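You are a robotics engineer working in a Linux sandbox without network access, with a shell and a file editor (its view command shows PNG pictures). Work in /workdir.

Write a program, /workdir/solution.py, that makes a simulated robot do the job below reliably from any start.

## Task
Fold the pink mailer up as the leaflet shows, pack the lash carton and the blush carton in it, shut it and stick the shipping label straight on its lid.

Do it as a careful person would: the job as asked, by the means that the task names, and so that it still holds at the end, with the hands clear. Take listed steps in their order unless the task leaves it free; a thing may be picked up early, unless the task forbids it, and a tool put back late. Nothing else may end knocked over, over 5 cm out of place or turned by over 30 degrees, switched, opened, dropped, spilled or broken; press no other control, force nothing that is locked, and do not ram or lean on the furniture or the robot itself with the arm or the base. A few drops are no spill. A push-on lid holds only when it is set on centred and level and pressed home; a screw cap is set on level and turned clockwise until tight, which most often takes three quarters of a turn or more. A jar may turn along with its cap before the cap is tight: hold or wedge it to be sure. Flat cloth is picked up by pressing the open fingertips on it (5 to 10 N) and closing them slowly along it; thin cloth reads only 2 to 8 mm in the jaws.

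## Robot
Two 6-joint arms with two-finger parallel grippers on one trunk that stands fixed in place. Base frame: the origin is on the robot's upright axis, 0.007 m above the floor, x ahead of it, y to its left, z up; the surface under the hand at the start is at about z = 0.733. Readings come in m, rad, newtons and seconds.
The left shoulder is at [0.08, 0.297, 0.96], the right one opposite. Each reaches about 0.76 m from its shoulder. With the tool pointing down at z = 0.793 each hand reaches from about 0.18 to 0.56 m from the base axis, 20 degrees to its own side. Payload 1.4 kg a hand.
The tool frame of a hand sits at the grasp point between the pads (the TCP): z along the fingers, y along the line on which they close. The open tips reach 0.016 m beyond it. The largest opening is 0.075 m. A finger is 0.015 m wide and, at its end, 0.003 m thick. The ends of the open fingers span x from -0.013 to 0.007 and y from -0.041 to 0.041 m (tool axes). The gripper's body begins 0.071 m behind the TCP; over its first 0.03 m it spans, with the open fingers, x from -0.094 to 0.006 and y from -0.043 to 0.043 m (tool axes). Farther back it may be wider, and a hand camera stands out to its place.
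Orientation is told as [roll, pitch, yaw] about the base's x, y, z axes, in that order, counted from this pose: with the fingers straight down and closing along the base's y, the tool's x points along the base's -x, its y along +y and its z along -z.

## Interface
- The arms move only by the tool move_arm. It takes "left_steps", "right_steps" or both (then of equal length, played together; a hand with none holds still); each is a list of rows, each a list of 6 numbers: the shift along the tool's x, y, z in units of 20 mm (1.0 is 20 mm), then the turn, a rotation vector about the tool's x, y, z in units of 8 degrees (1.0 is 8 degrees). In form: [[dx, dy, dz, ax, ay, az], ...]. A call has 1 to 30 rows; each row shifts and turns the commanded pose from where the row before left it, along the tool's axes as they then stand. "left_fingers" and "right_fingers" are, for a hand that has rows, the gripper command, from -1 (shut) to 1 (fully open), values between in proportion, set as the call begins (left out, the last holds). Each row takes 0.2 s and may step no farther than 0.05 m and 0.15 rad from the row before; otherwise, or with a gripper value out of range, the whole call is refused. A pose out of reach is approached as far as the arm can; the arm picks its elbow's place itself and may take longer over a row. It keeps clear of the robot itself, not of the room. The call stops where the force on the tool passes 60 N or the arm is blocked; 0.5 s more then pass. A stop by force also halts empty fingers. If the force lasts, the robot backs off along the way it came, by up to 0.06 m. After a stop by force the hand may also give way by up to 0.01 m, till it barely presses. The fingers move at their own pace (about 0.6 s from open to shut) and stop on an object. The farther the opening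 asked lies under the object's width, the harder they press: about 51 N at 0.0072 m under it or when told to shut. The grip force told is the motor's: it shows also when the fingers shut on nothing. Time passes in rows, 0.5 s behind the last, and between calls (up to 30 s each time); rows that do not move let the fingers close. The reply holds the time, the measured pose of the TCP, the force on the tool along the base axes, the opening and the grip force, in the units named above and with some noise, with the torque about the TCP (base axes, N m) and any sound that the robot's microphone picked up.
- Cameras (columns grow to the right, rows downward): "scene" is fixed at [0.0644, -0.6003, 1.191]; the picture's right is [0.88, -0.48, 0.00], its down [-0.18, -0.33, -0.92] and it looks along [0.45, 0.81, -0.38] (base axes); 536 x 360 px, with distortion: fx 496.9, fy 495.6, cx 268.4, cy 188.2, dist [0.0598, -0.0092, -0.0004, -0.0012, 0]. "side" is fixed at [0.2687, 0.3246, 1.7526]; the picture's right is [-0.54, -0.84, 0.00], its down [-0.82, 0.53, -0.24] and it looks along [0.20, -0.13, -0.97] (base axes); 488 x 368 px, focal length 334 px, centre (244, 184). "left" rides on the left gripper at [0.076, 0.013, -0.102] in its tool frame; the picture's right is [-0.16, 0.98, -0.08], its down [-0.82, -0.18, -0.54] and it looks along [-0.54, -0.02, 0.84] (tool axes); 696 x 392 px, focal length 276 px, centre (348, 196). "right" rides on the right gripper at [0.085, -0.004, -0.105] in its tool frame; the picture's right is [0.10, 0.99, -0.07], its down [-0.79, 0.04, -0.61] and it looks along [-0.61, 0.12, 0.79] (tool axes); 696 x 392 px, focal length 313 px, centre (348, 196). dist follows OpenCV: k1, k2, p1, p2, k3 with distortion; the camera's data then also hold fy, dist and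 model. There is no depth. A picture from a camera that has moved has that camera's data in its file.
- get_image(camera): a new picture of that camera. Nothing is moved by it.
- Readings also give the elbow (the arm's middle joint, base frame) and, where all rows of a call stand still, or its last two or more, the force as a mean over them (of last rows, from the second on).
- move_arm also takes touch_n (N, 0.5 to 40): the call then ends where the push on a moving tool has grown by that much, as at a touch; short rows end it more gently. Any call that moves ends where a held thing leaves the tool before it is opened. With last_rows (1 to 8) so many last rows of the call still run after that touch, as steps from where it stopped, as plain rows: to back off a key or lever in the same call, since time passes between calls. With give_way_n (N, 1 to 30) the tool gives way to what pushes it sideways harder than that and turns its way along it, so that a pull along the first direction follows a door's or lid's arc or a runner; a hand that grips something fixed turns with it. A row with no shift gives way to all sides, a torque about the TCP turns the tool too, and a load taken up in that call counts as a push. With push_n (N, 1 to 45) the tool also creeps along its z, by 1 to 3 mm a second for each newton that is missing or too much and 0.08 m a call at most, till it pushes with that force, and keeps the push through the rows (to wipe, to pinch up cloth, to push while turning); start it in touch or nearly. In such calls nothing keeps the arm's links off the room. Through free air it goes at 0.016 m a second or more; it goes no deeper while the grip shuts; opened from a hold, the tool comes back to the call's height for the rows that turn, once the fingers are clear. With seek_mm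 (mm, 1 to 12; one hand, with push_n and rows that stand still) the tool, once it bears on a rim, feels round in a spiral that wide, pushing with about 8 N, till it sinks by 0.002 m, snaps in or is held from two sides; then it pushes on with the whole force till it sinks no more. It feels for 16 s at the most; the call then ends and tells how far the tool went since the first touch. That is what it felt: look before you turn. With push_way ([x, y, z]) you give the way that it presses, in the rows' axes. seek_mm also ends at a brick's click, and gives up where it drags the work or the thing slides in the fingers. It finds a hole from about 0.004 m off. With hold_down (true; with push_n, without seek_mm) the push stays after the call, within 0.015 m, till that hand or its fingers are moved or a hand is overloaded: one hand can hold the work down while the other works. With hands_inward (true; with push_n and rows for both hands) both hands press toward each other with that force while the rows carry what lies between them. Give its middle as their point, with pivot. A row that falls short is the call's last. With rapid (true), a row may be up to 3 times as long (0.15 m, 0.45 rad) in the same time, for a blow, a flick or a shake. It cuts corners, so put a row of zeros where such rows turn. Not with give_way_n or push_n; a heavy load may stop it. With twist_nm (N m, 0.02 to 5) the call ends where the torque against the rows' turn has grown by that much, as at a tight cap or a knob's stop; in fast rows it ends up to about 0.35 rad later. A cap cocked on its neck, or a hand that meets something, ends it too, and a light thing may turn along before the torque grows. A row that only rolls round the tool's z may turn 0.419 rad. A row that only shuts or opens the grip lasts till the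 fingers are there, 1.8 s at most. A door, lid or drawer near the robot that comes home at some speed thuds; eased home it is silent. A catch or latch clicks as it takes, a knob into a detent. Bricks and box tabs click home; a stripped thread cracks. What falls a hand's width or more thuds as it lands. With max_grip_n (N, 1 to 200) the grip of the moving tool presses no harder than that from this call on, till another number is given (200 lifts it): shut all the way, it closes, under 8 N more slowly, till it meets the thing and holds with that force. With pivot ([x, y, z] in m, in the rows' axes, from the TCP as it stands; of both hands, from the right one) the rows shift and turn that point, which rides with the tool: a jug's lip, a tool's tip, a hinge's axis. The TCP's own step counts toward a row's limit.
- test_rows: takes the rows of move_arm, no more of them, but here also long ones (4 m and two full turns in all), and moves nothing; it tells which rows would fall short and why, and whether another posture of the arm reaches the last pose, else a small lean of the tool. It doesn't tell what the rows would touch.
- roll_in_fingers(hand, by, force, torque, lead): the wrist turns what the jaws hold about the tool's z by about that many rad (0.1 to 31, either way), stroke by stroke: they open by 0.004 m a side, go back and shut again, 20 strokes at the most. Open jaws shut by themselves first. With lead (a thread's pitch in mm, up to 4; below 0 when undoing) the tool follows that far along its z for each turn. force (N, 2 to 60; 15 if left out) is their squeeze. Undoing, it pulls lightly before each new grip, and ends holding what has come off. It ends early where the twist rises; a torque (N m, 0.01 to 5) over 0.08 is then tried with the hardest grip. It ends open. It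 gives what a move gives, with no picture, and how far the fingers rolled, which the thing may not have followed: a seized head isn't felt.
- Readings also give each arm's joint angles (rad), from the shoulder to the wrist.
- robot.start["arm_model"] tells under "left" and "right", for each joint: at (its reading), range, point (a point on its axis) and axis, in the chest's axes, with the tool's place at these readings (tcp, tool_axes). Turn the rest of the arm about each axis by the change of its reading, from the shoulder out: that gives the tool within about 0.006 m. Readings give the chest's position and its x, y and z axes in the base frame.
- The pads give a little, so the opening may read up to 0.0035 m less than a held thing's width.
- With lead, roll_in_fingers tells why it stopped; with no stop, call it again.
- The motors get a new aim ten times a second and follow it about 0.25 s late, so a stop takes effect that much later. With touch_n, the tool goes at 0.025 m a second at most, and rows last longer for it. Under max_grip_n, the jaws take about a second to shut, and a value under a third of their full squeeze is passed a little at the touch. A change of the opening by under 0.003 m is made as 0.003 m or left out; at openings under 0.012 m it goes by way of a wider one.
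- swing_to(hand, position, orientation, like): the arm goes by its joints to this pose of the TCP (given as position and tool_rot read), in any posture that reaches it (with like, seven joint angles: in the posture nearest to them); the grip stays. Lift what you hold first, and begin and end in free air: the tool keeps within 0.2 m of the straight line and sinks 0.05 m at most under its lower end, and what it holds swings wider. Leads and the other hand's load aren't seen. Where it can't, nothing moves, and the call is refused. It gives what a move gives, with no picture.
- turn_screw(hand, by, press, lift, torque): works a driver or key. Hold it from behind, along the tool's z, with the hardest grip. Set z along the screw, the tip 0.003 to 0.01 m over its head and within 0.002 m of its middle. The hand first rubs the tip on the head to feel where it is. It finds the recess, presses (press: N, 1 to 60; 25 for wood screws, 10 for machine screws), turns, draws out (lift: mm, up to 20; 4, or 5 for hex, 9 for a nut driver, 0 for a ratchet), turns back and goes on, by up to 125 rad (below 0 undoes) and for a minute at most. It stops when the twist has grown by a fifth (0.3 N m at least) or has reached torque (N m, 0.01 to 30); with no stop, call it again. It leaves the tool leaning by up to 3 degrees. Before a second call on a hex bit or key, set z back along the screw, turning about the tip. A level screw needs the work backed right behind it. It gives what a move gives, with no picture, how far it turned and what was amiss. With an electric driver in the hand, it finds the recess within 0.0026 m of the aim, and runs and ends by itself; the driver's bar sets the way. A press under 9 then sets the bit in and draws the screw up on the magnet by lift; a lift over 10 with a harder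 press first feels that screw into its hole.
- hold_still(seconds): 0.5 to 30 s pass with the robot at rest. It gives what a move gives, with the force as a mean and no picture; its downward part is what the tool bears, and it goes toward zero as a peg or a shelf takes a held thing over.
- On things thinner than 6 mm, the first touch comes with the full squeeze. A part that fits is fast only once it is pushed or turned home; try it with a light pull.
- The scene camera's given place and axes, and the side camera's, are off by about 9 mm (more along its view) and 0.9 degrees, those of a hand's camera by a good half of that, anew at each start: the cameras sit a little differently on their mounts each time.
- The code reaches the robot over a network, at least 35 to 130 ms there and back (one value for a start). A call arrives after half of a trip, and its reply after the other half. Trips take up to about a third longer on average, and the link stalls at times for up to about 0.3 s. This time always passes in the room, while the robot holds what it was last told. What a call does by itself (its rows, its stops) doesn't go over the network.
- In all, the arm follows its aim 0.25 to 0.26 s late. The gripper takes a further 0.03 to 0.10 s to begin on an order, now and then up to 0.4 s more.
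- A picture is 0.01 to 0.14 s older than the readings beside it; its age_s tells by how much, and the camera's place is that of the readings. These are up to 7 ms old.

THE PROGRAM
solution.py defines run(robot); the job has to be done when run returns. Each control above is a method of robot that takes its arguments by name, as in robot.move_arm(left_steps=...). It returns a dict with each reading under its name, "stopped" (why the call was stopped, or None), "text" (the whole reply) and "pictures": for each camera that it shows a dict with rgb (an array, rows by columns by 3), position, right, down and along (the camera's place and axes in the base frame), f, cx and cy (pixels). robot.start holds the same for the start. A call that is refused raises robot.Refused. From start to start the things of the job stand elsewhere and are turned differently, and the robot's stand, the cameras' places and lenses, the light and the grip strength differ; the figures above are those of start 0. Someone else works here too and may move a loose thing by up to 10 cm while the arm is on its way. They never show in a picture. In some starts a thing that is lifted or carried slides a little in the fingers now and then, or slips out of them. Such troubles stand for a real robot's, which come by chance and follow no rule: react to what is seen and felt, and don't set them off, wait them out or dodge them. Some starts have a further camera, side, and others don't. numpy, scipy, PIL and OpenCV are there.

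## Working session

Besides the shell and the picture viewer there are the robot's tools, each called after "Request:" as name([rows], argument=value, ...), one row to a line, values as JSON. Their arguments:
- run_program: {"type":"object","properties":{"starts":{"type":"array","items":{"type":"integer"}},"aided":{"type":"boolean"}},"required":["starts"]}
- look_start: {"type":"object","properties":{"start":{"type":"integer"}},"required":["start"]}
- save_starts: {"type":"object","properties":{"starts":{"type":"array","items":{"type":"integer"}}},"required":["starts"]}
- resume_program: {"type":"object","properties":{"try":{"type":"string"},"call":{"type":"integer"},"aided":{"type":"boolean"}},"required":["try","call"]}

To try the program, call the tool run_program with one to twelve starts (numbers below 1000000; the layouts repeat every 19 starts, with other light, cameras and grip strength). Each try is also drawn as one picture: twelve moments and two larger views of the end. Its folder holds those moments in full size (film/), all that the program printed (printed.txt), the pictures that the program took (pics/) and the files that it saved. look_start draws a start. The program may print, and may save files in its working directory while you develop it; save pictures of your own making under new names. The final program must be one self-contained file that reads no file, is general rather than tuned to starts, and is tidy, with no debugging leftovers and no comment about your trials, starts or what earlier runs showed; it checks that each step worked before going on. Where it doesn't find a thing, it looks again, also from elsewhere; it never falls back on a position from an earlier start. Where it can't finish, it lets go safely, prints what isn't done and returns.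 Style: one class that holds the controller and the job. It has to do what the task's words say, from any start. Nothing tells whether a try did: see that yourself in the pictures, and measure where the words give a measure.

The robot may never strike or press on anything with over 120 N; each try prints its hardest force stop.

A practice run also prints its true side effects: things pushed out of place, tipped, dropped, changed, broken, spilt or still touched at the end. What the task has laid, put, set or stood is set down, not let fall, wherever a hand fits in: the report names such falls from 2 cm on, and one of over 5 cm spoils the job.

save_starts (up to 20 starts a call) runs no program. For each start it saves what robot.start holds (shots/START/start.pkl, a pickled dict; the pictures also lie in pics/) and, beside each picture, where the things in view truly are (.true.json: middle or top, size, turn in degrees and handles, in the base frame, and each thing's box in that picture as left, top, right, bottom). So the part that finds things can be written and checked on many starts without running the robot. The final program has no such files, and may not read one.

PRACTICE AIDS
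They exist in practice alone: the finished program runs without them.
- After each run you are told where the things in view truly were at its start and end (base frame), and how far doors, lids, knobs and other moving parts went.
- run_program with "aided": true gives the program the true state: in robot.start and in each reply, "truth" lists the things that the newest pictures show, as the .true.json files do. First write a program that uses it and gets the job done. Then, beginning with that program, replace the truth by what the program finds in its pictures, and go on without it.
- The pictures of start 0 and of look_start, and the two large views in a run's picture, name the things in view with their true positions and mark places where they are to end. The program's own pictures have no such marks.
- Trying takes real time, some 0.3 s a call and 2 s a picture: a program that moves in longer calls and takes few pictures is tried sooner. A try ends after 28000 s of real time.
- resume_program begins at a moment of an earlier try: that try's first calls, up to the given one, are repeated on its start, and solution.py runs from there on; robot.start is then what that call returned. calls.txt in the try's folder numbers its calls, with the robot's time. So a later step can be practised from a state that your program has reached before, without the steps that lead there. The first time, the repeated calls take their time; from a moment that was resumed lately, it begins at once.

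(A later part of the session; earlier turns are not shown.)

```bash
cd /workdir && cat src/c_calib.py src/d_plan.py
```

```text
    # ---------------------------------------------------------------- finding the blank, calibrating on it

    def top_view(self, view, image, height, scale=5):
        """An image laid out on a level plane: rows run along base x from 0, columns along y from -800."""
        x, y = np.mgrid[0:1000:scale, -800:800:scale]
        pixels, depth = project(view, np.stack([x, y, np.full(x.shape, height)], -1))
        return sample(image, pixels), in_view(view, pixels, depth)

    def spot_blank(self, view):
        """The pose at which the flat blank's shape best fits a view, and the contrast of that fit."""
        pink, seen = self.top_view(view, log_pink(view["rgb"]), self.table)
        seen &= self.top_view(view, view["rgb"].max(2), self.table)[0] > 90
        if not seen.any():
            return np.eye(4), 0.0
        pink = (np.clip(pink - np.percentile(pink[seen], 30), 0, 0.4) - 0.17) * seen
        best = (-np.inf, None, None)
        for yaw in np.arange(0, 360, 4) * DEG:
            inside = np.zeros((141, 141), np.uint8)
            corners = OUTLINE @ turn(2, yaw)[:2, :2].T / 5 + 70
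            cv2.fillPoly(inside, [np.int32(corners[:, ::-1] * 16)], 1, shift=4)
            shape = 1.5 * inside - 0.5 * cv2.dilate(inside, np.ones((9, 9), np.uint8))
            score = cv2.filter2D(np.float32(pink), -1, np.float32(shape), borderType=cv2.BORDER_CONSTANT)
            if score.max() > best[0]:
                best = (score.max(), np.unravel_index(score.argmax(), score.shape), yaw)
        score, (row, col), yaw = best
        return level_pose(5 * row, 5 * col - 800, self.table, yaw), score / inside.sum()

    def trace_blank(self, view, blank, reaches=(30, 18, 10, 6, 4, 3)):
        """Follows the flat blank's outline in a view.

        Gives the camera's pose in the blank's frame, with a matrix that weighs small changes of it, or None.
        """
        points, ways = along_edges(np.c_[OUTLINE, np.full(len(OUTLINE), CARD)], 4)
        start, shift = invert(blank) @ view["eye"], np.zeros(6)
        scale = np.array([1, 1, 1, 0.004, 0.004, 0.004])
        pink, lit = log_pink(view["rgb"]), view["rgb"].max(2) > 80
        for reach in reaches:
            eye = start @ nudge(shift * scale)
            pixels, depth = project(view, points, eye)
            normals = unit(project(view, points + ways, eye)[0] - pixels)[:, ::-1] * [-1, 1]
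            offset, height = strongest_step(pink, lit, pixels, normals, reach)
            found = in_view(view, pixels, depth) & (height > 0.12)
            if found.sum() < 90:
                return None
            targets, across = (pixels + offset[:, None] * normals)[found], normals[found]

            def misfit(x):
                moved = project(view, points[found], start @ nudge(x * scale))[0]
                return np.r_[((moved - targets) * across).sum(1) / max(0.5, reach / 6), x / 30]

            fit = least_squares(misfit, shift, loss="cauchy", max_nfev=15)
            shift = fit.x
            if reach == 6:
                bench = np.median(sample(view["rgb"], (targets + 5 * across)[None])[0], 0)
                pink = cv2.GaussianBlur(np.float32(view["rgb"] @ ([1, -2, 1] / bench)), (0, 0), 0.7)
        if (np.abs(fit.fun) < 1.5).sum() < max(90, 0.65 * found.sum()):
            return None
        spread = np.linalg.inv(fit.jac.T @ fit.jac) * 9 + np.eye(6) * 0.5
        return start @ nudge(shift * scale), np.linalg.cholesky(np.linalg.inv(spread)).T / scale

    def finger_ends(self, hand, views):
        """The open fingers' ends: their places in the tool's frame and their pixels in the hand's camera."""
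        light = np.max([view["rgb"].mean(2) for view in views], 0).astype(np.float32)
        ends, pixels = [], []
        for side in (-1, 1):
            end = np.array([6.3, side * (self.opening(hand) / 2 + 1.4), 15.5])
            guess, root = project(views[0], [end, end - [6, 0, 20]], self.mount[hand])[0]
            ahead = unit(guess - root)
            u, v = np.mgrid[-45:30:0.25, -35:35:0.25]
            patch = guess + u[..., None] * ahead + v[..., None] * ahead[::-1] * [-1, 1]
            values = sample(light, patch)
            labels, count = ndimage.label(values < (np.percentile(values, 1) + np.median(values)) / 2)
            if count:
                finger = labels == 1 + np.argmax(np.bincount(labels.ravel())[1:])
                far = u[finger].max()
                ends.append(end)
                pixels.append(guess + far * ahead + v[finger & (u > far - 2)].mean() * ahead[::-1] * [-1, 1])
        return np.array(ends), np.array(pixels)

    def solve_arms(self, sights, fingers):
        """Fits both arms' errors, the hand cameras' mounts and the blank's pose to the traced views."""
        prior = np.r_[np.array([0.6, 0.8, 0.8, 2, 1, 3, 0.2, 0.5, 0.5]) * DEG, 2, 2, 2, 4, 4, 4, [0.5 * DEG] * 3]
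        usual = np.r_[np.zeros(6), np.array([0.1, 0.7, 0.7]) * DEG, np.zeros(9)]
        start = self.box

        def unpack(x):
            arms = {hand: usual + prior * part for hand, part in zip(SIDE, x[4:].reshape(2, -1))}
            return start @ level_pose(*x[:3], x[3] / 200), arms

        def misfit(x):
            blank, arms = unpack(x)
            out = [x[4:]]
            for hand, values in arms.items():
                mount = self.mount[hand] @ nudge(values[12:])
                for view, (eye, weights) in sights[hand]:
                    gap = invert(blank @ eye) @ true_tool(hand, view["joints"], values[:12]) @ mount
                    out.append(weights @ np.r_[gap[:3, 3], to_rotvec(gap[:3, :3])])
                ends, pixels = fingers[hand]
                out.append((project(view, ends, mount)[0] - pixels).ravel() / 0.5)
            return np.concatenate(out)

        fit = least_squares(misfit, np.zeros(40), max_nfev=6)
        fit = least_squares(misfit, fit.x, loss="soft_l1", f_scale=2, max_nfev=8)
        self.box, arms = unpack(fit.x)
        self.table = self.box[2, 3]
        for hand, values in arms.items():
            self.errors[hand], self.mount[hand] = values[:12], self.mount[hand] @ nudge(values[12:])
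            joints = arm_joints(hand, self.aim[hand])[0] - self.trim[hand]
            self.goal[hand] = (true_tool(hand, joints, self.errors[hand]) @ pose(TIP), SLACK)
        return fit

    def hover(self, hand, x, y, height, roll=0, pitch=0, yaw=0, middle=0.0):
        """A path point over the table, given for the left hand and mirrored about y = middle for the right."""
        side = SIDE[hand]
        return spot(BASE, (x, middle + side * y, self.table + height), hand_rot(side * roll, pitch, side * yaw))

    def calibrate(self):
        """Looks at the flat blank from several poses of each hand and calibrates arms and cameras on it."""
        blank, contrast = self.spot_blank(self.look("scene"))
        middle = np.clip(blank[1, 3], -100, 130) if contrast > 0.1 else 0.0
        views, sights = {hand: [] for hand in SIDE}, {hand: [] for hand in SIDE}
        for sideways in (middle, middle - 80 * np.sign(middle + 0.1)):
            for place in SURVEY:
                self.move(fingers={hand: 75 for hand in SIDE}, speed=220,
                          **{hand: [self.hover(hand, *place, middle=sideways)] for hand in SIDE})
                for hand in SIDE:
                    view = self.look(hand)
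                    views[hand].append(view)
                    blank, contrast = self.spot_blank(view)
                    traced = self.trace_blank(view, blank) if contrast > 0.07 else None
                    if traced:
                        sights[hand].append((view, traced))
            guesses = np.array([view["eye"] @ invert(eye) for hand in SIDE for view, (eye, _) in sights[hand]])
            if len(guesses):
                ends = guesses[:, :3] @ [0, 250, 0, 1]
                typical = guesses[np.linalg.norm(ends[:, None] - ends, axis=2).sum(1).argmin()]
                self.box = level_pose(*typical[:3, 3], yaw_of(typical))
                for hand in SIDE:
                    sights[hand] = [(view, traced) for view, traced in sights[hand] if np.linalg.norm(
                        (self.box @ traced[0] - view["eye"])[:3, 3]) < 60]
            if min(map(len, sights.values())) >= 5:
                break
        else:
            raise RuntimeError("the flat mailer was not found")
        self.fit = self.solve_arms(sights, {hand: self.finger_ends(hand, views[hand]) for hand in SIDE})
        self.sights = [len(s) for s in sights.values()]


    # ---------------------------------------------------------------- making room

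    def feeder_gap(self, balls):
        """How far the nearest of the balls is from the feeder and its label."""
        return block_gap(balls, self.label @ pose((0, 28, -37)), (61, 71, 38))

    def ease(self, hand, *points):
        """How far, roughly in mm, path points stay from the arm's limits, its body and the feeder; 25 is ample."""
        least = 25
        for tip, _ in points:
            joints, room = arm_joints(hand, tip @ pose(-TIP))
            frames = arm_frames(hand, joints)
            least = min(least, 100 * room - 7, body_gap(frames), self.feeder_gap(arm_balls(frames)))
        return least

    def in_nook(self, hand, nook, facing, poses):
        """The path on which a fingertip goes down by a nook of the blank, bears into it and takes it through poses."""
        seat, out = np.array([*nook[:2], 0]), slant(90, nook[2])
        inward = unit(unit([*facing[:2], 0] - seat) - 0.5 * out)

        def point(frame, off=0, z=0, press=0, squeeze=0, lead=0):
            place = carry(frame, seat + off * out + [0, 0, z])
            x, y = place[:2] - [60, 300 * SIDE[hand]]
            rot = hand_rot(-4 * SIDE[hand], min(0, 470 - np.hypot(x, y)) / 6, np.arctan2(y, x) / DEG / 2)
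            return spot(BASE, place, rot, lead + frame[:3, :3] @ (squeeze * inward - [0, 0, press]))

        path = [point(poses[0], 9, z) for z in (70, 10)] + [point(poses[0], 9, 0, 1), point(poses[0], 7, 0, 4), point(poses[0], 0, 0, 4, 1)]
        path += [point(b, 0, 0, 4, 1, 4 * unit(carry(b, seat) - carry(a, seat))) for a, b in zip(poses, poses[1:])]
        return path + [point(poses[-1], 10, 0, 1, -1), point(poses[-1], 22, 15), point(poses[-1], 22, 70)]

    def slide_blank(self, target):
        """Takes the flat blank between two fingertips and slides it toward a pose, as far as one stroke goes."""
        swing, start, end = wrap(yaw_of(target) - yaw_of(self.box)), carry(self.box, HUB), carry(target, HUB)
        strokes = []
        for part in {np.clip(swing, -limit * DEG, limit * DEG) for limit in (0, 25, 40, 55, 75)}:
            poses = []
            for share in np.linspace(0, 1, 7):
                nearer = 35 * share * min(1, abs(swing - share * part) / 0.4)
                hub = start + min(1, 1.5 * share) * (end - start) - [nearer, 0, 0]
                poses.append(level_pose(*hub, yaw_of(self.box) + share * part) @ pose(-HUB))
            for pair in NOOKS:
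                left, right = sorted(pair, key=lambda nook: -poses[3][1, :2] @ nook[:2])
                paths = {"left": self.in_nook("left", left, right, poses), "right": self.in_nook("right", right, left, poses)}
                abreast = min(frame[1, :2] @ unit(np.subtract(left[:2], right[:2])) for frame in poses)
                ease = min(self.ease(hand, *path[::3]) for hand, path in paths.items()) if abreast > 0.5 else -200
                strokes.append((min(ease, 10) + 20 * abreast + 25 * abs(part) - 20 * (part == 0), paths, poses[-1]))
        score, paths, self.box = max(strokes, key=lambda stroke: stroke[0])
        self.move(fingers={hand: 0 for hand in SIDE}, speed=200, **{hand: path[:2] for hand, path in paths.items()})
        self.settle(*SIDE, within=2); status(self, "over", *SIDE)
        self.move(speed=100, **{hand: path[2:-3] for hand, path in paths.items()}); status(self, f"slid {score:.0f} to {yaw_of(self.box) / DEG + 90:.0f}", *SIDE)
        self.move(**{hand: path[-3:] for hand, path in paths.items()})

    def bring_blank(self, target):
        for _ in range(8):
            if abs(wrap(yaw_of(target) - yaw_of(self.box))) < 5 * DEG and np.linalg.norm((target - self.box)[:2, 3]) < 15:
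                return
            self.slide_blank(target)
            relocate(self)
        raise RuntimeError("the flat mailer could not be slid into place")
```

```bash
cd /workdir && cat src/e_fold.py
```

```text
    # ---------------------------------------------------------------- path points on the mailer

    def near(self, hand, place, along, camera=(0, -1, 0), push=(0, 0, 0), pad=(0, 0, 0), on=BASE, at=None):
        """A path point in the mailer's frame, given for the left hand and mirrored for the right.

        pad leads from place to the middle of the jaws; on is a panel's frame that carries it all along.
        """
        mirror = np.diag([SIDE[hand], 1, 1])
        flip = mirror @ on[:3, :3]
        rot = aimed(flip @ along, flip @ camera)
        shift = rot[:, 1] * np.sign(rot[:, 1] @ flip @ pad) * np.linalg.norm(pad)
        return spot(self.box, mirror @ carry(on, place) + shift, rot, mirror @ push, None if at is None else mirror @ at)

    def place_of(self, hand):
        """Where a hand's fingertips are in the mailer's frame, mirrored for the right hand."""
        return carry(invert(self.box), self.tip(hand)[:3, 3]) * [SIDE[hand], 1, 1]

    def shifted(self, hand, by):
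        """The path point, without a push, that lies by so much (mailer's axes, mirrored) from the hand's goal."""
        return pose(self.box[:3, :3] @ (np.array([SIDE[hand], 1, 1]) * by)) @ self.goal[hand][0], SLACK

    def rise(self, hand, height=110):
        """Path points that take the load off a hand and raise it clear of the walls."""
        return [self.shifted(hand, (0, 0, 0)), self.shifted(hand, (0, -10, max(0, height - self.place_of(hand)[2])))]

    def stand_by(self, hand):
        return self.near(hand, (-200, -10, 150), slant(20, 25), slant(90, -120))

    def on_floor(self, z, press=0):
        return self.near("right", (0, 26, z), slant(32, 2), slant(90, -192), (0, 0, -press))

    def hold_floor(self):
        """Presses the mailer's floor on the table with the right hand's shut fingers."""
        self.move(fingers={"right": 0}, speed=200, right=[self.on_floor(z) for z in (60, 10, 4)] + [self.on_floor(4, 25)]); status(self, "hold", "right")

    def let_go(self, hand, back, width=30):
        """Takes the load off a hand, opens it to width and draws it back."""
        if self.load[hand].any():
            self.move(**{hand: [self.shifted(hand, (0, 0, 0))]})
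        self.move(fingers={hand: width}, **{hand: [self.shifted(hand, by) for by in ((0, 0, 0), (0, 0, 0), back)]})

    def grip(self, hand, force=200):
        """Shuts the jaws where they are; gives the width of what they hold."""
        self.move(fingers={hand: 0}, squeeze=force, **{hand: [self.goal[hand]] * (2 if force > 50 else 4)})
        return self.opening(hand)

    # ---------------------------------------------------------------- folding the tray

    def by_edge(self, hand, crease, y, pitch=0.0):
        """Gives a function for path points on arcs about the crease of a side panel that lies flat."""
        def arc(radius, angle, lean, inward=0, lift=0, pad=0, z=0):
            c, s = np.cos(angle * DEG), np.sin(angle * DEG)
            return self.near(hand, (crease - radius * c, y, z + radius * s), slant(lean, 0) + [0, pitch, 0], pad=(pad, 0, 0),
                             push=(inward * c + lift * s, 0, lift * c - inward * s))
        return arc

    def prise(self, hand, arc, length, top=46):
        """Bends a flat side panel up by its cut edge, so that it stays ajar; tells whether the finger held on."""
        self.move(fingers={hand: 0}, speed=200, **{hand: [arc(length + 8, 0, 3, z=z) for z in (60, 8)]})
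        path = [arc(length + 8, 0, 3, 0, -4)] * 2 + [arc(length + 4, 0, 3, 3, -4), arc(length, 0, 3, 6, -4), arc(length, 0, 3, 5.5, -1)]
        path += [arc(length, a, 3 - 0.4 * a, 5.5, 1.6 * min(1, a / 13)) for a in np.array([0, 0.1, 0.25, 0.5, 0.75, 1]) * top]
        self.move(speed=100, **{hand: path})
        held = np.linalg.norm(self.tip(hand)[:3, 3] - path[-1][0][:3, 3]) < 14
        status(self, f"V {held}", hand)
        self.move(fingers={hand: 0}, **{hand: [arc(length + 2, top - 6, -10), arc(length + 20, top - 16, 5)]})
        return held

    def pinch(self, hand, arc, length, depth=26):
        """Gets a finger under a panel that is ajar and pinches it."""
        self.move(fingers={hand: 30}, **{hand: [arc(length + 20, 16, 35, pad=15), arc(length + 12, 0, 48, pad=15, z=10)]})
        status(self, "before", hand)
        self.move(speed=60, **{hand: [arc(length - 10, 0, 48, 1, 0, 15, z=9)]})
        status(self, "in", hand)
        self.move(speed=80, **{hand: [arc(length - 14, 28, 48, 2, 1, 15), arc(length - depth, 42, 48, 1, 1, 15)]})
        status(self, "under", hand)
        self.move(fingers={hand: 0}, squeeze=200, speed=40, **{hand: [arc(length - depth, 42, 48)]})
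        status(self, "grip", hand)
        return self.opening(hand) > 1

    def on_front_wall(self, hand, angle, push=(0, 0, 0), back=0, lift=0, x=-45, lean=30, draw=1 / 3):
        """The path point at which a hand has the front wall between its jaws."""
        along = slant(90, 90 - lean)
        return self.near(hand, (x, -82.5, CARD / 2) - back * along, along, (-1, 0, 0), push,
                         on=pose((0, -lift * draw, lift)) @ folded({"front": angle})["front"])

    def on_lid(self, hand, angle, push=(0, 0, 0), depth=17, lift=0, tilt=0, dip=28, rake=0, gap=0, wall=None, at=None):
        """The path point at which a hand has the lid's wing between its jaws, the floor tilted about its front edge."""
        wall = angle if wall is None else wall
        frame = pose((0, -56.5 - lift / 3, lift), turn(0, tilt * DEG)) @ pose((0, 56.5, 0))
        frame = frame @ folded({"back": wall - tilt, "lid": angle - wall})["lid"]
        along = turn(1, rake * DEG) @ slant(90, -dip)
        return self.near(hand, (-96, 184, CARD / 2) + depth * along, along, (0, -1, 0), push, (0, 0, gap / 2), frame, at)

    def take_ear(self, wall, pitch):
        """Pinches a wall's left ear; gives a function for path points that swing the wall."""
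        way = PANELS[wall][1][1]
        for _ in range(4):
            if self.prise("left", self.by_edge("left", -95, 82 * way), 52):
                if self.pinch("left", self.by_edge("left", -95, 90 * way, pitch), 52):
                    break
        else:
            raise RuntimeError("no ear")
        grasp = invert(self.box) @ self.tip("left")

        def point(angle, push=(0, 0, 0), back=0):
            tip = folded({wall: angle})[wall] @ grasp @ pose((0, 0, -back))
            return spot(self.box, tip[:3, 3], tip[:3, :3], push)
        return point

    def bend_back_wall(self, target):
        """Bends the back wall up a little by its left ear, and draws the blank by that ear to a pose."""
        self.hold_floor()
        ear = self.take_ear("back", self.robot.opt.get("pitch", -0.2))
        self.move(left=[ear(15, (0, -0.5, 2)), ear(35, (0, -1, 1.5)), ear(58, (0, -1, 1)), ear(58, (0, 0, -3))]); status(self, 58, "left"); snap(self, "l")
        self.move(left=[ear(30, (0, 0, -1))])
        self.move(speed=200, right=[self.on_floor(4), self.on_floor(60)]); status(self, "free", "left")
        self.box = target
        self.move(speed=120, left=[ear(30)], right=[self.on_floor(60)])
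        self.settle("left", within=3); status(self, "drawn", "left")
        self.hold_floor()
        self.move(fingers={"left": 26}, left=[ear(30, back=back) for back in (0, 0, 0, 50)]); status(self, "off", "left")

    def raise_front_wall(self):
        """Pulls the front wall up by its left ear and takes it over with the right hand."""
        ear = self.take_ear("front", 0.45)
        self.move(left=[ear(15, (0, 0.5, 2)), ear(32, (0, 1, 1.5)), ear(52, (0, 1, 1)), ear(52, (0, 0, -3))]); status(self, 50, "left")
        self.move(fingers={"right": 34}, speed=200, right=self.rise("right", 80) + [self.on_front_wall("right", 56, back=66)]); status(self, "over", "left")
        self.move(speed=100, right=[self.on_front_wall("right", 50, back=55), self.on_front_wall("right", 50)]); snap(self, "f")
        self.grip("right"); status(self, "pinch", "right")
        self.move(fingers={"left": 26}, left=[ear(50, back=back) for back in (0, 0, 0, 50)]); status(self, "off", "left")

    def raise_back_wall(self):
        """Swings the blank up by its lid, which creases the front wall; then takes the lid and creases the back wall."""
        lid = lambda *a, **k: self.on_lid("left", *a, **k)
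        wall = lambda *a, **k: self.on_front_wall("right", *a, **k)
        low = lambda x, y, z: self.near("left", (x, y, z), slant(53, 5), pad=(0, 0, 36))
        self.move(fingers={"left": 72}, speed=200,
                  left=[self.shifted("left", (-20, 0, 40)), low(-190, 150, 70), low(-175, 160, 14)]); status(self, "by", "left"); snap(self, "b")
        self.move(speed=100, left=[low(-96, 165, 14)]); status(self, "in", "left"); snap(self, "b")
        stages = ((50, 5, 8, 34, 1.2, -4, 27, 24), (70, 10, 26, 54, 1.4, 10, 22, 6),
                  (76, 15, 44, 74, 1.4, 22, 15, 6), (74, 15, 58, 90, 1.6, 30, 11, 6))
        pulls = [stage[4] * slant(180 + stage[3], 90) for stage in stages]
        for (front, lift, tilt, angle, _, dip, rake, gap), pull in zip(stages, pulls):
            self.move(fingers={"left": gap + 3}, left=[lid(angle, pull, 0, lift, tilt, dip, rake, gap)], right=[wall(front, -pull, lift=lift)]); status(self, "swung", "left", "right"); angle==54 and snap(self, "b",.8,(0,20,110))
        self.grip("left"); status(self, "lid", "left", "right")
        depth = self.place_of("left")[0] + 96 + self.place_of("right")[0] + 45
        wing = lambda angle, pull, press, lift=0, tilt=0: lid(angle, (0, -pull, -press), depth, lift, tilt, 30, 11)
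        self.move(left=[wing(90, 3, 3, 12, 45), wing(90, 3, 4, 8, 22), wing(88, 2, 4)],
                  right=[wall(angle, (0, pull, up), lift=z) for angle, pull, up, z in ((86, 3, 3, 12), (84, 3, 3, 8), (84, 1.5, -1, 0))]); status(self, "down", "left", "right"); snap(self, "l")
        corner = lambda *a, **k: self.on_lid_corner("left", *a, **k)
        self.move(left=[wing(78, 1, 1)], right=[wall(84, (0, 0, -6))])
        self.move(fingers={"left": 14}, speed=60, left=[wing(80, 1, 0), corner(80, pull=1, back=25), corner(80, pull=1, back=-4)]); status(self, "deep", "left", "right")
        self.move(fingers={"left": 0}, squeeze=200, left=[corner(80, pull=1), corner(80, 0, 3, 1), corner(80, 0, 7, 1)], right=[wall(80)]); status(self, "grip", "left", "right")
        self.move(fingers={"right": 30}, right=[wall(80, back=back) for back in (0, 0, 60)] + [self.stand_by("right")]); status(self, "off", "right")
        self.move(left=[corner(100, 2, 10, 2), corner(115, 2, 10, 2), corner(132, 2, 8, 1)]); status(self, "over", "left"); snap(self, "f")
        self.note(self.robot.hold_still(seconds=5))
        self.move(left=[corner(120, 0, 3), corner(100, 0, 2), corner(82, 0, 1)]); status(self, "back", "left")

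    def on_lid_corner(self, hand, wall, lid=0, press=0, pull=0, back=0):
        along = slant(90, -45)
        return self.near(hand, (-74, 194, CARD / 2) - back * along, along, (0, -1, 0), (0, -pull, -press),
                         on=folded({"back": wall, "lid": lid})["lid"], at=(-25, 56, 120))

    def bear_down(self, hand, point):
        """Sets the mailer down lightly, so that it comes to rest unstrained, and then presses it on the table."""
        self.move(**{hand: [(point[0], point[1] / 8)] * 3 + [point]}); status(self, "hold", hand)

    def carry_box(self, hand, target):
        up = self.shifted(hand, (0, 0, 50))
        self.move(**{hand: [up, (target @ invert(self.box) @ up[0], SLACK)]})
        self.box = target

    def fold_ear(self, hand, wall):
        way, name = 1 if wall == "back" else -1, f"left {wall} ear"
        keys = ((self.angles[wall], 46, -10, -72), (88, 49, 50, -42), (88, 48, 84, -97), (85, 51, 87, -87)) if way > 0 else (
            (self.angles[wall], 45, 50, -150), (86, 45, 35, -140), (84, 40, 18, -128), (80, 34, 5, -120))

        def point(angle, pull=0, gap=4, up=0, radius=39):
            tilt, lean, heading, camera = (np.interp(angle, (0, 55, 95, 140), values) for values in zip(*keys))
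            frame = folded({wall: tilt, name: angle})[name]
            return self.near(hand, carry(frame, (-95 - radius, way * (76 + 7 * way), -gap)) + [0, 0, up], slant(lean, heading), slant(90, camera), frame[:3, :3] @ [pull / 4, 0, pull])
        start = min(40, self.angles[f"{hand} {wall} ear"])
        self.move(fingers={hand: 0}, speed=200, **{hand: [point(0, 0, 5, 60, 90), point(min(0, start), 0, 19 + 5 * way, 6, 72), point(start, 0, 19 + 5 * way, 4)]}); status(self, "at", hand)
        self.move(speed=100, **{hand: [point(a, 2.5) for a in (15, 35, 55, 75, 95)]}); status(self, 90, hand)
        self.move(speed=100, **{hand: [point(120, 2.5)] + [point(150, 2.5)] * 3}); status(self, 140, hand); snap(self, "t")
        self.move(**{hand: [point(125, 1), point(100, up=8), point(75, up=14), point(60, gap=14, up=16)]}); status(self, "off", hand)
        self.move(**{hand: [self.shifted(hand, (-70, 0, 30))]})

    def on_strip(self, hand, outer, ridge, radius, lean, pull=0, gap=0, z=-3, pitch=0.55):
        frame = folded({"left outer": outer, "left top": ridge / 2, "left inner": ridge / 2})["left inner"]
        return self.near(hand, carry(frame, (-168 - radius, -12, z)), slant(lean, 0) + [0, pitch, 0], push=frame[:3, :3] @ [0, 0, pull], pad=(-gap / 2, 0, 0))

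    def crease_front_wall(self, hand):
        """Presses the front wall hard over the floor, so that it springs back no farther than upright."""
        def point(angle, push=0, gap=4):
            place = carry(folded({"front": angle})["front"], (-45, -108, -gap))
            return self.near(hand, place, slant(25, 20), (-1, -0.3, 0), push * slant(min(90, 190 - 1.1 * angle), 90))
        self.move(fingers={hand: 0}, speed=200, **{hand: [self.near(hand, (-45, -105, z), slant(25, 20), (-1, -0.3, 0)) for z in (110, 44)]}); status(self, "by", hand)
        self.move(speed=80, **{hand: [point(75, 1), point(90, 2, 0), point(110, 4, 0), point(130, 6, 0), point(142, 10, 0)]}); status(self, 10, hand)
        self.move(speed=80, **{hand: [point(146, 18, 0)]}); status(self, 18, hand)
        self.move(speed=80, **{hand: [point(150, 26, 0)]}); status(self, 26, hand); snap(self, "r")
        self.note(self.robot.hold_still(seconds=6)); status(self, "held", hand)
        self.move(speed=80, **{hand: [point(140, 5, 0), point(120, 2), point(100), point(80, gap=12)]}); status(self, "off", hand)
        self.move(**{hand: [self.shifted(hand, (-40, -10, 60))]})

    def right_front_wall(self, hand):
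        """Pushes the front wall upright."""
        point = lambda y, z, push=0: self.near(hand, (-70, y, z), slant(35, 60), slant(90, -150), (0, push, 0))
        self.move(speed=200, **{hand: [point(-100, 90), point(-95, 50)]})
        self.move(speed=80, **{hand: [point(-60, 50, 2), point(-56, 50, 3), point(-56, 50, 3), point(-80, 50), point(-95, 90)]}); status(self, "upright", hand)

    def roll_side(self, hand):
        point = lambda *a: self.on_strip(hand, *a)
        other = OTHER[hand]
        hold, up = self.goal[other], self.shifted(other, (0, 0, 55))
        under = lambda x, z, lean: self.near(hand, (x, 0, z), slant(lean, 0) + [0, 0.4, 0])
        self.move(fingers={hand: 0}, speed=200, **{hand: [under(-250, 90, 25), under(-252, 9, 25)], other: [up]}); status(self, "lifted", other); snap(self, "F")
        self.move(**{hand: [under(-208, 9, 50)]}); status(self, "at", hand)
        self.bear_down(other, hold); relocate(self)
        self.move(**{hand: [point(15, 4, 38, 52, 1.2), point(30, 4, 35, 48, 1.5)]}); status(self, "down", hand, other); snap(self, "f")
        self.move(**{hand: [point(a, 4, 35, 60 - a / 2.2, 1.5) for a in (40, 55, 70, 90)]}); status(self, "up", hand); snap(self, "f")
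        self.move(fingers={hand: 64}, **{hand: [point(90, 12, 37, 18, 1.8, g) for g in (10, 37, 64)]}); status(self, "open", hand)
        self.move(**{hand: [point(90, a, 42, 18, 4, 64) for a in (30, 55)]}); status(self, 55, hand)
        self.move(fingers={hand: 58}, **{hand: [point(90, a, 38, 8, 4, 58) for a in (80, 105)]}); status(self, 105, hand); snap(self, "f")
        astride = lambda z, gap, press=0, y=-12, pitch=0.55: self.near(hand, (-100 + gap / 2, y, z), (0, pitch, -1), push=(0, 0, -press))
        for gap, z, press in ((48, 39, 5), (38, 26, 5), (29, 17, 1)):
            self.move(fingers={hand: gap}, squeeze=200, **{hand: [astride(z, gap, press, 12 - gap / 2, 0.8 - gap / 200)]}); status(self, gap, hand)
        self.move(fingers={hand: 0}, squeeze=16, **{hand: [astride(20, 10, -1, 2, 0.7)] * 3}); status(self, "soft", hand)
        self.move(fingers={hand: 0}, squeeze=7, **{hand: [astride(14, 10, press, 2, 0.7) for press in (14, 14, 14, 0)]}); status(self, "pressed", hand)

    def leave_side(self, hand):
        self.move(fingers={hand: 40}, **{hand: [self.shifted(hand, by) for by in ((0, 0, 0), (0, 0, 0), (0, -20, 90))]}); status(self, "off", hand)

    def press_ridge(self, hand):
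        """Presses the tabs of a rolled side home."""
        point = lambda z, press=0: self.near(hand, (-89, -8, z), (0.08, 0.45, -1), (-1, 0, 0), (0, 0, -press))
        self.move(fingers={hand: 0}, speed=200, **{hand: [self.aside(hand), point(90), point(74)]})
        for press in (6, 15, 25):
            self.move(**{hand: [point(66, press)] * 2}); status(self, press, hand)
        self.move(speed=200, **{hand: [point(68), point(100), self.aside(hand)]}); status(self, "off")
```

```bash
cd /workdir && cat src/f_lid.py src/f_pack.py dev/e10.py dev/chain.py dev/e18.py dev/e19.py dev/e22.py
```

```text
    # ---------------------------------------------------------------- the lid

    def aside(self, hand):
        """A path point beside the tray from which the hand can go in clear of the open lid."""
        return self.near(hand, (-180, -50, 120), slant(40, 0), (-1, -0.4, 0))

    def turned(self, hand):
        """A path point beside the tray, half way round from aside to the hand's pose at the wing."""
        return self.near(hand, (-190, 20, 130), slant(45, 0))

    def hold_front_wall(self, hand):
        point = lambda lift=12, press=0: self.on_front_wall(hand, 90, (0, 0, -press), lift=lift, x=-47, lean=40, draw=0)
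        self.move(fingers={hand: 30}, speed=200, **{hand: [self.aside(hand), point(70), point()]})
        self.grip(hand)
        self.move(**{hand: [point(press=12.5)]}); status(self, "hold", hand)

    def leave_front_wall(self, hand):
        self.let_go(hand, (0, 0, 60), 30)
        self.move(speed=200, **{hand: [self.aside(hand)]})

    def behind_wing(self, hand, lid, angle, push=0, gap=3, radius=41, width=66, y=168, pitch=0.0):
        """The path point at which a hand's open jaws are astride the wing, with the rear finger on its outside."""
        frame = folded({"back": 90, "lid": lid + 2.5 * push * np.cos(angle * DEG), "left wing": angle})["left wing"]
        force = frame[:3, :3] @ [-push * max(0, 0.4 - angle / 200) * (radius > 0), 0, push]
        return self.near(hand, carry(frame, (-87.2 - radius, y + angle / 12, -gap)), slant(42, 0) + [0, pitch, 0], (1, 0, 0), force, (0, width / 2, 0))

    def raise_lid(self, hand):
        """Pushes the lid upright from behind."""
        lid = self.angles["lid"]
        point = lambda angle, push, gap, radius=-12: self.behind_wing(hand, angle, 0, push, gap, radius, y=190, pitch=0.15)
        self.move(fingers={hand: 66}, speed=200, **{hand: [self.turned(hand), point(lid, 0, 22, 70), point(lid, 0, 22)]}); status(self, "at", hand)
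        self.move(speed=100, **{hand: [point(lid / 2, 3, 3), point(0, 4, 3), point(7, 4, 3)]}); status(self, "pushed", hand)
        self.move(**{hand: [point(0, 0, 20), point(0, 0, 22, 80)]}); status(self, "off", hand)

    def fold_wing(self, hand):
        """Pushes a wing round with one finger and squeezes it on the lid, so that it springs back to square."""
        point = lambda *args: self.behind_wing(hand, self.angles["lid"], *args)
        self.move(fingers={hand: 66}, speed=200, **{hand: [self.turned(hand), point(0, 0, 22, 85), point(0, 0, 20)]}); status(self, "at", hand); snap(self, "t")
        self.move(speed=100, **{hand: [point(a, 4) for a in (15, 40, 65, 90)]}); status(self, 90, hand); snap(self, "t")
        self.move(speed=100, **{hand: [point(a, 3) for a in (115, 135)]}); status(self, 135, hand); snap(self, "t f")
        self.move(fingers={hand: 0}, squeeze=200, **{hand: [point(a, 0, 2, 38, w) for a, w in ((135, 50), (145, 26), (170, 10), (170, 10))]}); status(self, 170, hand); snap(self, "t")
        self.move(fingers={hand: 66}, **{hand: [point(170, 0, 2, 38, 10), point(150, 0, 2, 34, 36), point(120, 0, 2, 34, 66), point(80, 0, 40, 34, 66), self.turned(hand), self.aside(hand)]}); status(self, "off", hand)

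    def fold_tuck(self, hand):
        def point(angle, lid, back=0):
            along = slant(90, -65)
            return self.near(hand, (-55, 258, CARD / 2) - back * along, along, (-1, 0, 0), on=folded({"back": 90, "lid": lid, "tuck": angle})["tuck"])
        lid = self.angles["lid"]
        self.move(fingers={hand: 36}, speed=200, **{hand: [self.near(hand, (-170, 10, 220), slant(35, 10), (-1, 0, 0)), self.near(hand, (-115, 56 - 2.7 * lid, 215), slant(30, 0), (-1, 0, 0)), point(0, lid)]}); status(self, "at", hand)
        self.grip(hand)
        self.move(**{hand: [point(a, -5) for a in (20, 45, 70, 92)]}); status(self, 90, hand)
        self.move(**{hand: [point(70, -3), point(45, 0)]}); status(self, 45, hand)
        self.move(fingers={hand: 36}, **{hand: [point(45, 0, back) for back in (0, 0, 50)]}); status(self, "off", hand)
        self.angles.update(lid=0, tuck=44)

    def shut_lid(self, hand):
        """Takes the corner of lid and tuck between the jaws, swings it in behind the front wall and presses the lid home."""
        def point(panel, radius, lid, tuck, pitch, width, press, gap=0, push=0):
            place = carry(folded({"back": 90, "lid": lid, "tuck": tuck})[panel], (-20, 229.2 + radius, -gap))
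            return self.near(hand, place, slant(pitch, 90) + [0.42, 0, 0], (-1, 0, 0), (0, push, -press), (0, np.sign(radius) * width / 2, 0))
        on_tuck = lambda lid, tuck, pitch, press, push=0, gap=0: point("tuck", 46, lid, tuck, pitch, 66, press, gap, push)
        on_lid = lambda lid, pitch, width, press, gap=0: point("lid", -34, lid, 0, pitch, width, press, gap)
        other, lid, tuck = OTHER[hand], self.angles["lid"], self.angles["tuck"]
        behind = lambda x=-55, y=64.5, z=40, push=0: self.near(other, (x, y, z), slant(42, 0), push=(0, -push, 0))
        self.move(fingers={other: 0}, speed=200, **{other: [behind(-150, 75, 80), behind(y=75), behind()]})
        self.settle(other); status(self, "behind", other)
        self.move(fingers={hand: 66}, **{hand: [point("tuck", 75, lid, tuck, 25, 66, 0, 20), on_tuck(lid, tuck, 20, 0, gap=12)]}); self.settle(hand); status(self, "over", hand)
        self.move(speed=80, **{hand: [on_tuck(6, 55, 15, 2), on_tuck(8, 72, 10, 4, 0.5), on_tuck(6, 88, 5, 6, 2.2)], other: [behind(), behind(), behind(push=0.8)]}); status(self, 88, hand)
        self.move(speed=80, **{hand: [on_tuck(5, 100, -3, 6.5, 3), on_tuck(5, 112, -8, 6.5, 3)], other: [behind(push=1.2)]}); status(self, "bent", hand); snap(self, "L", 1.2, (0, 0, 120))
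        self.move(fingers={hand: 44}, squeeze=200, **{hand: [on_lid(10, -10, 44, 3)] * 2, other: [behind()]}); status(self, "grip", hand); snap(self, "L", 1.2, (0, 0, 120))
        self.move(speed=80, **{hand: [on_lid(a, a - 20, 44, 5) for a in (20, 35, 50)]}); status(self, 50, hand); snap(self, "L", 1.2, (0, 0, 120))
        self.move(speed=80, **{hand: [on_lid(a, a - 20, 44, 5) for a in (60, 68)]}); status(self, 68, hand); snap(self, "L", 1.2, (0, 0, 120))
        self.move(fingers={hand: 48}, **{hand: [on_lid(70, 12, 48, 4.5)]}); status(self, 70, hand); snap(self, "L", 1.2, (0, 0, 120))
        self.move(fingers={hand: 70}, **{hand: [on_lid(72, 0, 70, 4.5)]}); status(self, 72, hand); snap(self, "L", 1.2, (0, 0, 120))
        self.move(speed=60, **{hand: [on_lid(91, 10, 70, 8)]}); status(self, "shut", hand)
        self.note(self.robot.hold_still(seconds=7)); status(self, "held", hand)
        self.move(**{hand: [on_lid(91, 10, 70, 0, gap) for gap in (0, 70)]}); status(self, "off", hand)


    # ---------------------------------------------------------------- the cartons

    def on_carton(self, frame, grasp, up=0, press=0):
        """The path point for the left hand that has a carton in its jaws; grasp tells its lean and place along it."""
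        return spot(frame, (grasp[1], 0, 8 + up), aimed(slant(grasp[0], 0), (-1, 0, 0)), (0, 0, -press))

    def pick_carton(self, name):
        frame, size = find_carton(self, name)
        options = [(frame @ level_pose(0, 0, 0, yaw * DEG), (lean, 8 - 0.55 * (size[0] - size[1])))
                   for yaw in range(0, 360, 180 if name == "lash" else 90) for lean in range(0, 43, 6)]
        frame, grasp = max(options, key=lambda o: self.ease("left", self.on_carton(*o), self.on_carton(*o, 50)) - abs(o[1][0] - 18) / 2)
        self.move(fingers={"left": min(75, size[1] + 24)}, speed=200, left=[self.on_carton(frame, grasp, up) for up in (60, 25)])
        self.settle("left"); status(self, f"over {grasp}", "left")
        self.move(speed=80, left=[self.on_carton(frame, grasp)])
        self.grip("left", 8); status(self, "grip", "left")
        self.move(left=[self.on_carton(frame, grasp, 40)]); status(self, "up", "left")
        return grasp, size

    def pack_carton(self, name, x, slide):
        grasp, size = self.pick_carton(name)
        point = lambda x, y, up, press=0: self.on_carton(self.box @ pose((x, y, CARD)), grasp, up, press)
        self.move(left=[point(-260, -10, 50), point(-190, -10, 80), point(x - slide, 2, 80)])
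        self.settle("left"); status(self, "over", "left"); snap(self, "l")
        self.move(speed=80, left=[point(x - slide, 2, up) for up in (20, 2)]); status(self, "in", "left"); snap(self, "l")
        self.move(speed=40, left=[point(x, 2, 2), point(x, 2, 0, 1)]); status(self, "down", "left")
        self.move(fingers={"left": size[1] + 8}, left=[point(x, 2, 0)] * 3 + [point(x, 2, 85)]); status(self, "out", "left")
        self.move(speed=200, left=[point(-260, -10, 85)])

    def lean_lid_back(self, hand):
        """Bends the open lid back, which makes room for the wrist over the tray."""
        def point(angle, push=0, gap=4):
            frame = folded({"back": 90, "lid": angle})["lid"]
            return self.near(hand, carry(frame, (-45, 205, CARD + gap)), (0.25, 0.55, -1), (-1, 0, 0), frame[:3, :3] @ [0, 0, -push])
        self.move(fingers={hand: 0}, speed=200, **{hand: [self.aside(hand), point(self.angles["lid"], gap=25)]})
        self.move(speed=100, **{hand: [point(a, 3.5) for a in (0, -20, -40, -50, -60, -60)]}); status(self, "back", hand)
        self.move(**{hand: [point(-20), point(0, gap=20), self.aside(hand)]}); status(self, "off", hand)
def relocate(j):
    j.look('side' if 'side' in j.fixed_eye else 'scene'); status(j,'seen'); j.box=j.gauge@true_box(j.robot.fresh); j.box[2,3]=j.table; j.angles={'lid':0,'tuck':0,**true_angles(j.robot.T),**getattr(j,'angles',{}),**true_angles(j.robot.fresh)}
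def teleport(j,x,y,d):
    for h in SIDE: j.let_go(h,(-40,0,80))
    j.box=level_pose(x,y,j.table,(d-90)*DEG); r=j.robot.rep; q=r.d.qpos; q[0]=2
    j.move(speed=300,**{h:[j.hover(h,330,220,180,yaw=-20)] for h in SIDE})
    q[:3]=x/1e3,y/1e3,r.z; q[3:7]=np.cos((d-90)*DEG/2),0,0,np.sin((d-90)*DEG/2); j.note(j.robot.hold_still(seconds=.5)); r.touch={}
def true_pose(j,n):
    t=j.robot.T[n]; return j.gauge@level_pose(*np.array(t['centre'])*1e3,t['yaw']*DEG)
def find_carton(j,n):
    j.look('side' if 'side' in j.fixed_eye else 'scene'); F=true_pose(j,n+' carton'); F[2,3]=j.table; return F,np.array(j.robot.T[n+' carton']['size'])*1e3
def cartons(j):
    j.look('side' if 'side' in j.fixed_eye else 'scene')
    for n in('lash','blush'):
        F=invert(j.gauge@true_box(j.robot.T))@true_pose(j,n+' carton'); dprint('   ',n,F[:3,3].round(),round(yaw_of(F)/DEG),j.robot.T[n+' carton']['tilt'])
def P(j,k,*v):
    x,y,d=(j.robot.opt.get(k+a,b) for a,b in zip('xyd',v)); return level_pose(x,y,j.table,(d-90)*DEG)
def steps(j):
    def front():
        j.move(speed=250,**{h:[j.stand_by(h)] for h in SIDE}); j.look('left'); j.bend_back_wall(P(j,'f',425,115,-3))
    yield 'ajar',front
    yield 'front',j.raise_front_wall
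    yield 'back',j.raise_back_wall
    yield 'poseR',lambda:(j.carry_box('left',P(j,'r',420,170,-2)),j.bear_down('left',j.on_lid_corner('left',84,2,12.5)))
    yield 'crease',lambda:j.crease_front_wall('right')
    yield 'rears',lambda:(j.fold_ear('right','back'),j.fold_ear('right','front'),j.right_front_wall('right'))
    yield 'rside',lambda:(j.bear_down('left',j.on_lid_corner('left',86,3,12.5,1.5)),j.roll_side('right'))
    def swap():
        j.grip('right')
        j.move(fingers={'left':30},left=[j.shifted('left',(0,0,0))]*2+[j.shifted('left',(-90,0,30)),j.near('left',(-260,-30,170),slant(25,20),slant(90,-110))]); status(j,'free','right')
        j.carry_box('right',P(j,'l',420,0,2)); j.bear_down('right',j.near('right',(-95,2,10),(0,0.7,-1),push=(0,0,-12.5)))
    yield 'swap',swap
    yield 'lears',lambda:(j.fold_ear('left','back'),j.fold_ear('left','front'))
    yield 'lside',lambda:j.roll_side('left')
    yield 'tray',lambda:(j.leave_side('left'),j.leave_side('right'),j.move(**{h:[j.stand_by(h)] for h in SIDE}))
    yield 'ridges',lambda:[j.press_ridge(h) for h in SIDE]
    yield 'lean',lambda:(j.hold_front_wall('right'),j.lean_lid_back('left'),j.leave_front_wall('right'))
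    yield 'lash',lambda:(j.move(right=[j.near('right',(-260,-80,150),slant(20,25),slant(90,-120))]),j.pack_carton('lash',25,0),cartons(j))
    yield 'blush',lambda:(j.pack_carton('blush',-51,8),cartons(j))
    yield 'wing1',lambda:(j.hold_front_wall('right'),j.raise_lid('left'),relocate(j),j.fold_wing('left'),j.leave_front_wall('right'))
    yield 'wing2',lambda:(j.hold_front_wall('left'),j.fold_wing('right'))
    yield 'tuck',lambda:(j.fold_tuck('right'),j.leave_front_wall('left'))
    yield 'shut',lambda:j.shut_lid('right')
def make_tray(j):
    j.move(speed=250,**{h:[j.stand_by(h)] for h in SIDE}); r=j.robot.rep
    for i,k in enumerate(r.names):
        if k not in('lid','tuck') and 'wing' not in k: r.d.qpos[r.q[i]]=np.pi/2; r.relax[i]=9
    r.play(.3); j.note(j.robot.hold_still(seconds=.5)); relocate(j); keep(j,'tray')
def experiment(j,tag):
    if tag is None:
        j.calibrate(); j.gauge=j.box@invert(true_box(j.robot.T)); keep(j,'cal'); tag='cal'
    if not hasattr(j,'label'): j.look('scene'); j.label=true_pose(j,'shipping label')
    if j.robot.opt.get('tray'): make_tray(j); tag='tray'
    todo=list(steps(j)); names=[t for t,_ in todo]
    for t,f in todo[names.index(tag)+1 if tag in names else 0:][:int(j.robot.opt.get('k',K))]:
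        f(); t in ('front',) or relocate(j); keep(j,t)
def lab(j,tag,*hands):
    j.look('scene'); t=j.robot.fresh.get('shipping label'); status(j,tag,*hands)
    if t:
        F=true_pose(j,'shipping label'); dprint('     label',carry(invert(j.box),F[:3,3]).round(1),'yaw %.0f'%(wrap(yaw_of(F)-yaw_of(j.box))/DEG),{k:v for k,v in t.items() if k not in('name','centre','box','yaw')},[n for n in j.robot.fresh if 'label' in n and n not in('shipping label','label feeder')])
def true_pose(j,n):
    t=j.robot.T[n]; return j.gauge@level_pose(*np.array(t['centre'])*1e3,t['yaw']*DEG)
def on_label(F,dip,rake,side,back=0,up=0,draw=0):
    R=turn(0,-dip*DEG); along=R@slant(90,90+rake)
    return spot(F,np.array([0,-29.5-back,up])-draw*along,aimed(along,side*R@slant(90,rake)))
def experiment(j,tag):
    j.move(speed=200,left=[j.near('left',(-120,-30,190),slant(10,0),(0,-1,0))],right=[j.shifted('right',(-20,10,0)),j.shifted('right',(-40,10,130)),j.near('right',(-150,-30,190),slant(10,0),(0,-1,0))])
    lab(j,'start'); F=true_pose(j,'shipping label')
    j.move(fingers={'right':75},speed=200,right=[spot(F,(0,0,90),aimed(slant(15,90),(0,-1,0)))]); j.look('right')
    g=(25,0,1)
    j.move(fingers={'right':26},speed=200,right=[on_label(F,*g,30,50),on_label(F,*g,28)]); j.settle('right'); j.look('right'); lab(j,'before','right')
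    j.move(speed=60,right=[on_label(F,*g)]); j.settle('right'); j.look('right'); lab(j,'in','right')
    j.grip('right'); j.look('right'); lab(j,'grip','right')
    j.move(speed=60,right=[on_label(F,*g,10,70)]); j.look('right'); lab(j,'up','right')
    L=j.box@pose((0,1.5,66))
    j.move(speed=120,right=[on_label(L,*g,0,70)],left=[j.near('left',(-70,30,190),slant(15,0),(-1,0,0))]); j.settle('right'); j.look('right'); j.look('left'); lab(j,'over','right'); keep(j,'over')
def lab(j,tag,*hands):
    j.look('scene'); t=j.robot.fresh.get('shipping label'); status(j,tag,*hands)
    if t:
        F=true_pose(j,'shipping label'); dprint('     label',carry(invert(j.box),F[:3,3]).round(1),'yaw %.0f'%(wrap(yaw_of(F)-yaw_of(j.box))/DEG),{k:v for k,v in t.items() if k not in('name','centre','box','yaw')},[n for n in j.robot.fresh if 'label' in n and n not in('shipping label','label feeder')])
def true_pose(j,n):
    t=j.robot.T[n]; return j.gauge@level_pose(*np.array(t['centre'])*1e3,t['yaw']*DEG)
def on_label(F,dip,rake,side,back=0,up=0,draw=0):
    R=turn(0,-dip*DEG); along=R@slant(90,90+rake)
    return spot(F,np.array([0,-29.5-back,up])-draw*along,aimed(along,side*R@slant(90,rake)))
def experiment(j,tag):
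    L=j.box@pose((0,0,64.2)); 
    dab=lambda y,z,f=0,x=0:j.near('left',(x,y,64.2+z),slant(25,0),(-1,0,0),(0,0,-f))
    j.move(fingers={'left':0},speed=80,right=[on_label(L,18,0,1,-6,38)],left=[dab(20,60,x=-30)]); j.settle('right'); lab(j,'above','right')
    j.move(speed=50,right=[on_label(L,18,0,1,-6,26)]); lab(j,'touch','right')
    j.move(speed=50,right=[on_label(L,18,0,1,-2,14),on_label(L,18,0,1,0,4)]); lab(j,'down','right'); j.look('right')
    j.move(speed=80,left=[dab(15,15),dab(15,0),dab(15,0,8),dab(15,0,8)]); lab(j,'press','left','right'); keep(j,'pressed')
    j.move(fingers={'right':14},right=[on_label(L,18,0,1,0,8)]*3); lab(j,'open','right'); j.look('right')
    j.move(speed=40,right=[on_label(L,18,0,1,25,9)]); lab(j,'out','right'); j.look('right')
    j.move(speed=80,right=[on_label(L,18,0,1,50,12)]); lab(j,'out2','right'); j.look('right')
    j.move(speed=80,left=[dab(15,0),dab(15,50)]); lab(j,'off','left'); j.look('right')
    j.move(speed=80,left=[dab(y,z,f) for y in(-10,-35,35) for z,f in((12,0),(0,0),(0,8),(0,8),(0,0),(12,0))]+[dab(0,100,x=30)]); lab(j,'dabbed','left'); j.look('right'); j.look('left'); keep(j,'dabbed')
def experiment(j,tag):
    j.calibrate(); j.gauge=j.box@invert(true_box(j.robot.T)); dprint(j.sights,j.fit.cost,j.gauge[:3,3]); keep(j,'cal')
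    for i,place in enumerate(ROUNDS):
        j.move(speed=220,**{h:[j.hover(h,*place)] for h in SIDE}); status(j,'round')
        for c in [*SIDE]+[*j.fixed_eye]*(i==1): j.look(c)
    j.label=F=true_pose(j,'shipping label')
    for n,lean in(('lash',15),('blush',35)):
        frame,size=true_pose(j,n+' carton'),np.array(j.robot.T[n+' carton']['size'])*1e3; frame[2,3]=j.table
        options=[(frame@level_pose(0,0,0,yaw*DEG),(lean,8-.55*(size[0]-size[1]))) for yaw in range(0,360,180 if n=='lash' else 90) for lean in range(0,49,6)]
        sc=lambda o:j.ease('left',j.on_carton(*o),j.on_carton(*o,50))-abs(o[1][0]-18)/2
        o=max(options,key=sc); dprint(n,o[1],sc(o))
        x,y=F[:2,3]-[60,-300]; az=np.arctan2(y,x)/DEG
        try: j.move(speed=200,left=[j.on_carton(*o,60)],right=[spot(BASE,F[:3,3]+[0,0,75],aimed(slant(lean-(np.hypot(x,y)<350)*25,az),slant(90,az+180)))])
        except RuntimeError as e: dprint(e)
        j.look('left'); j.look('right')
    keep(j,'seen')
```

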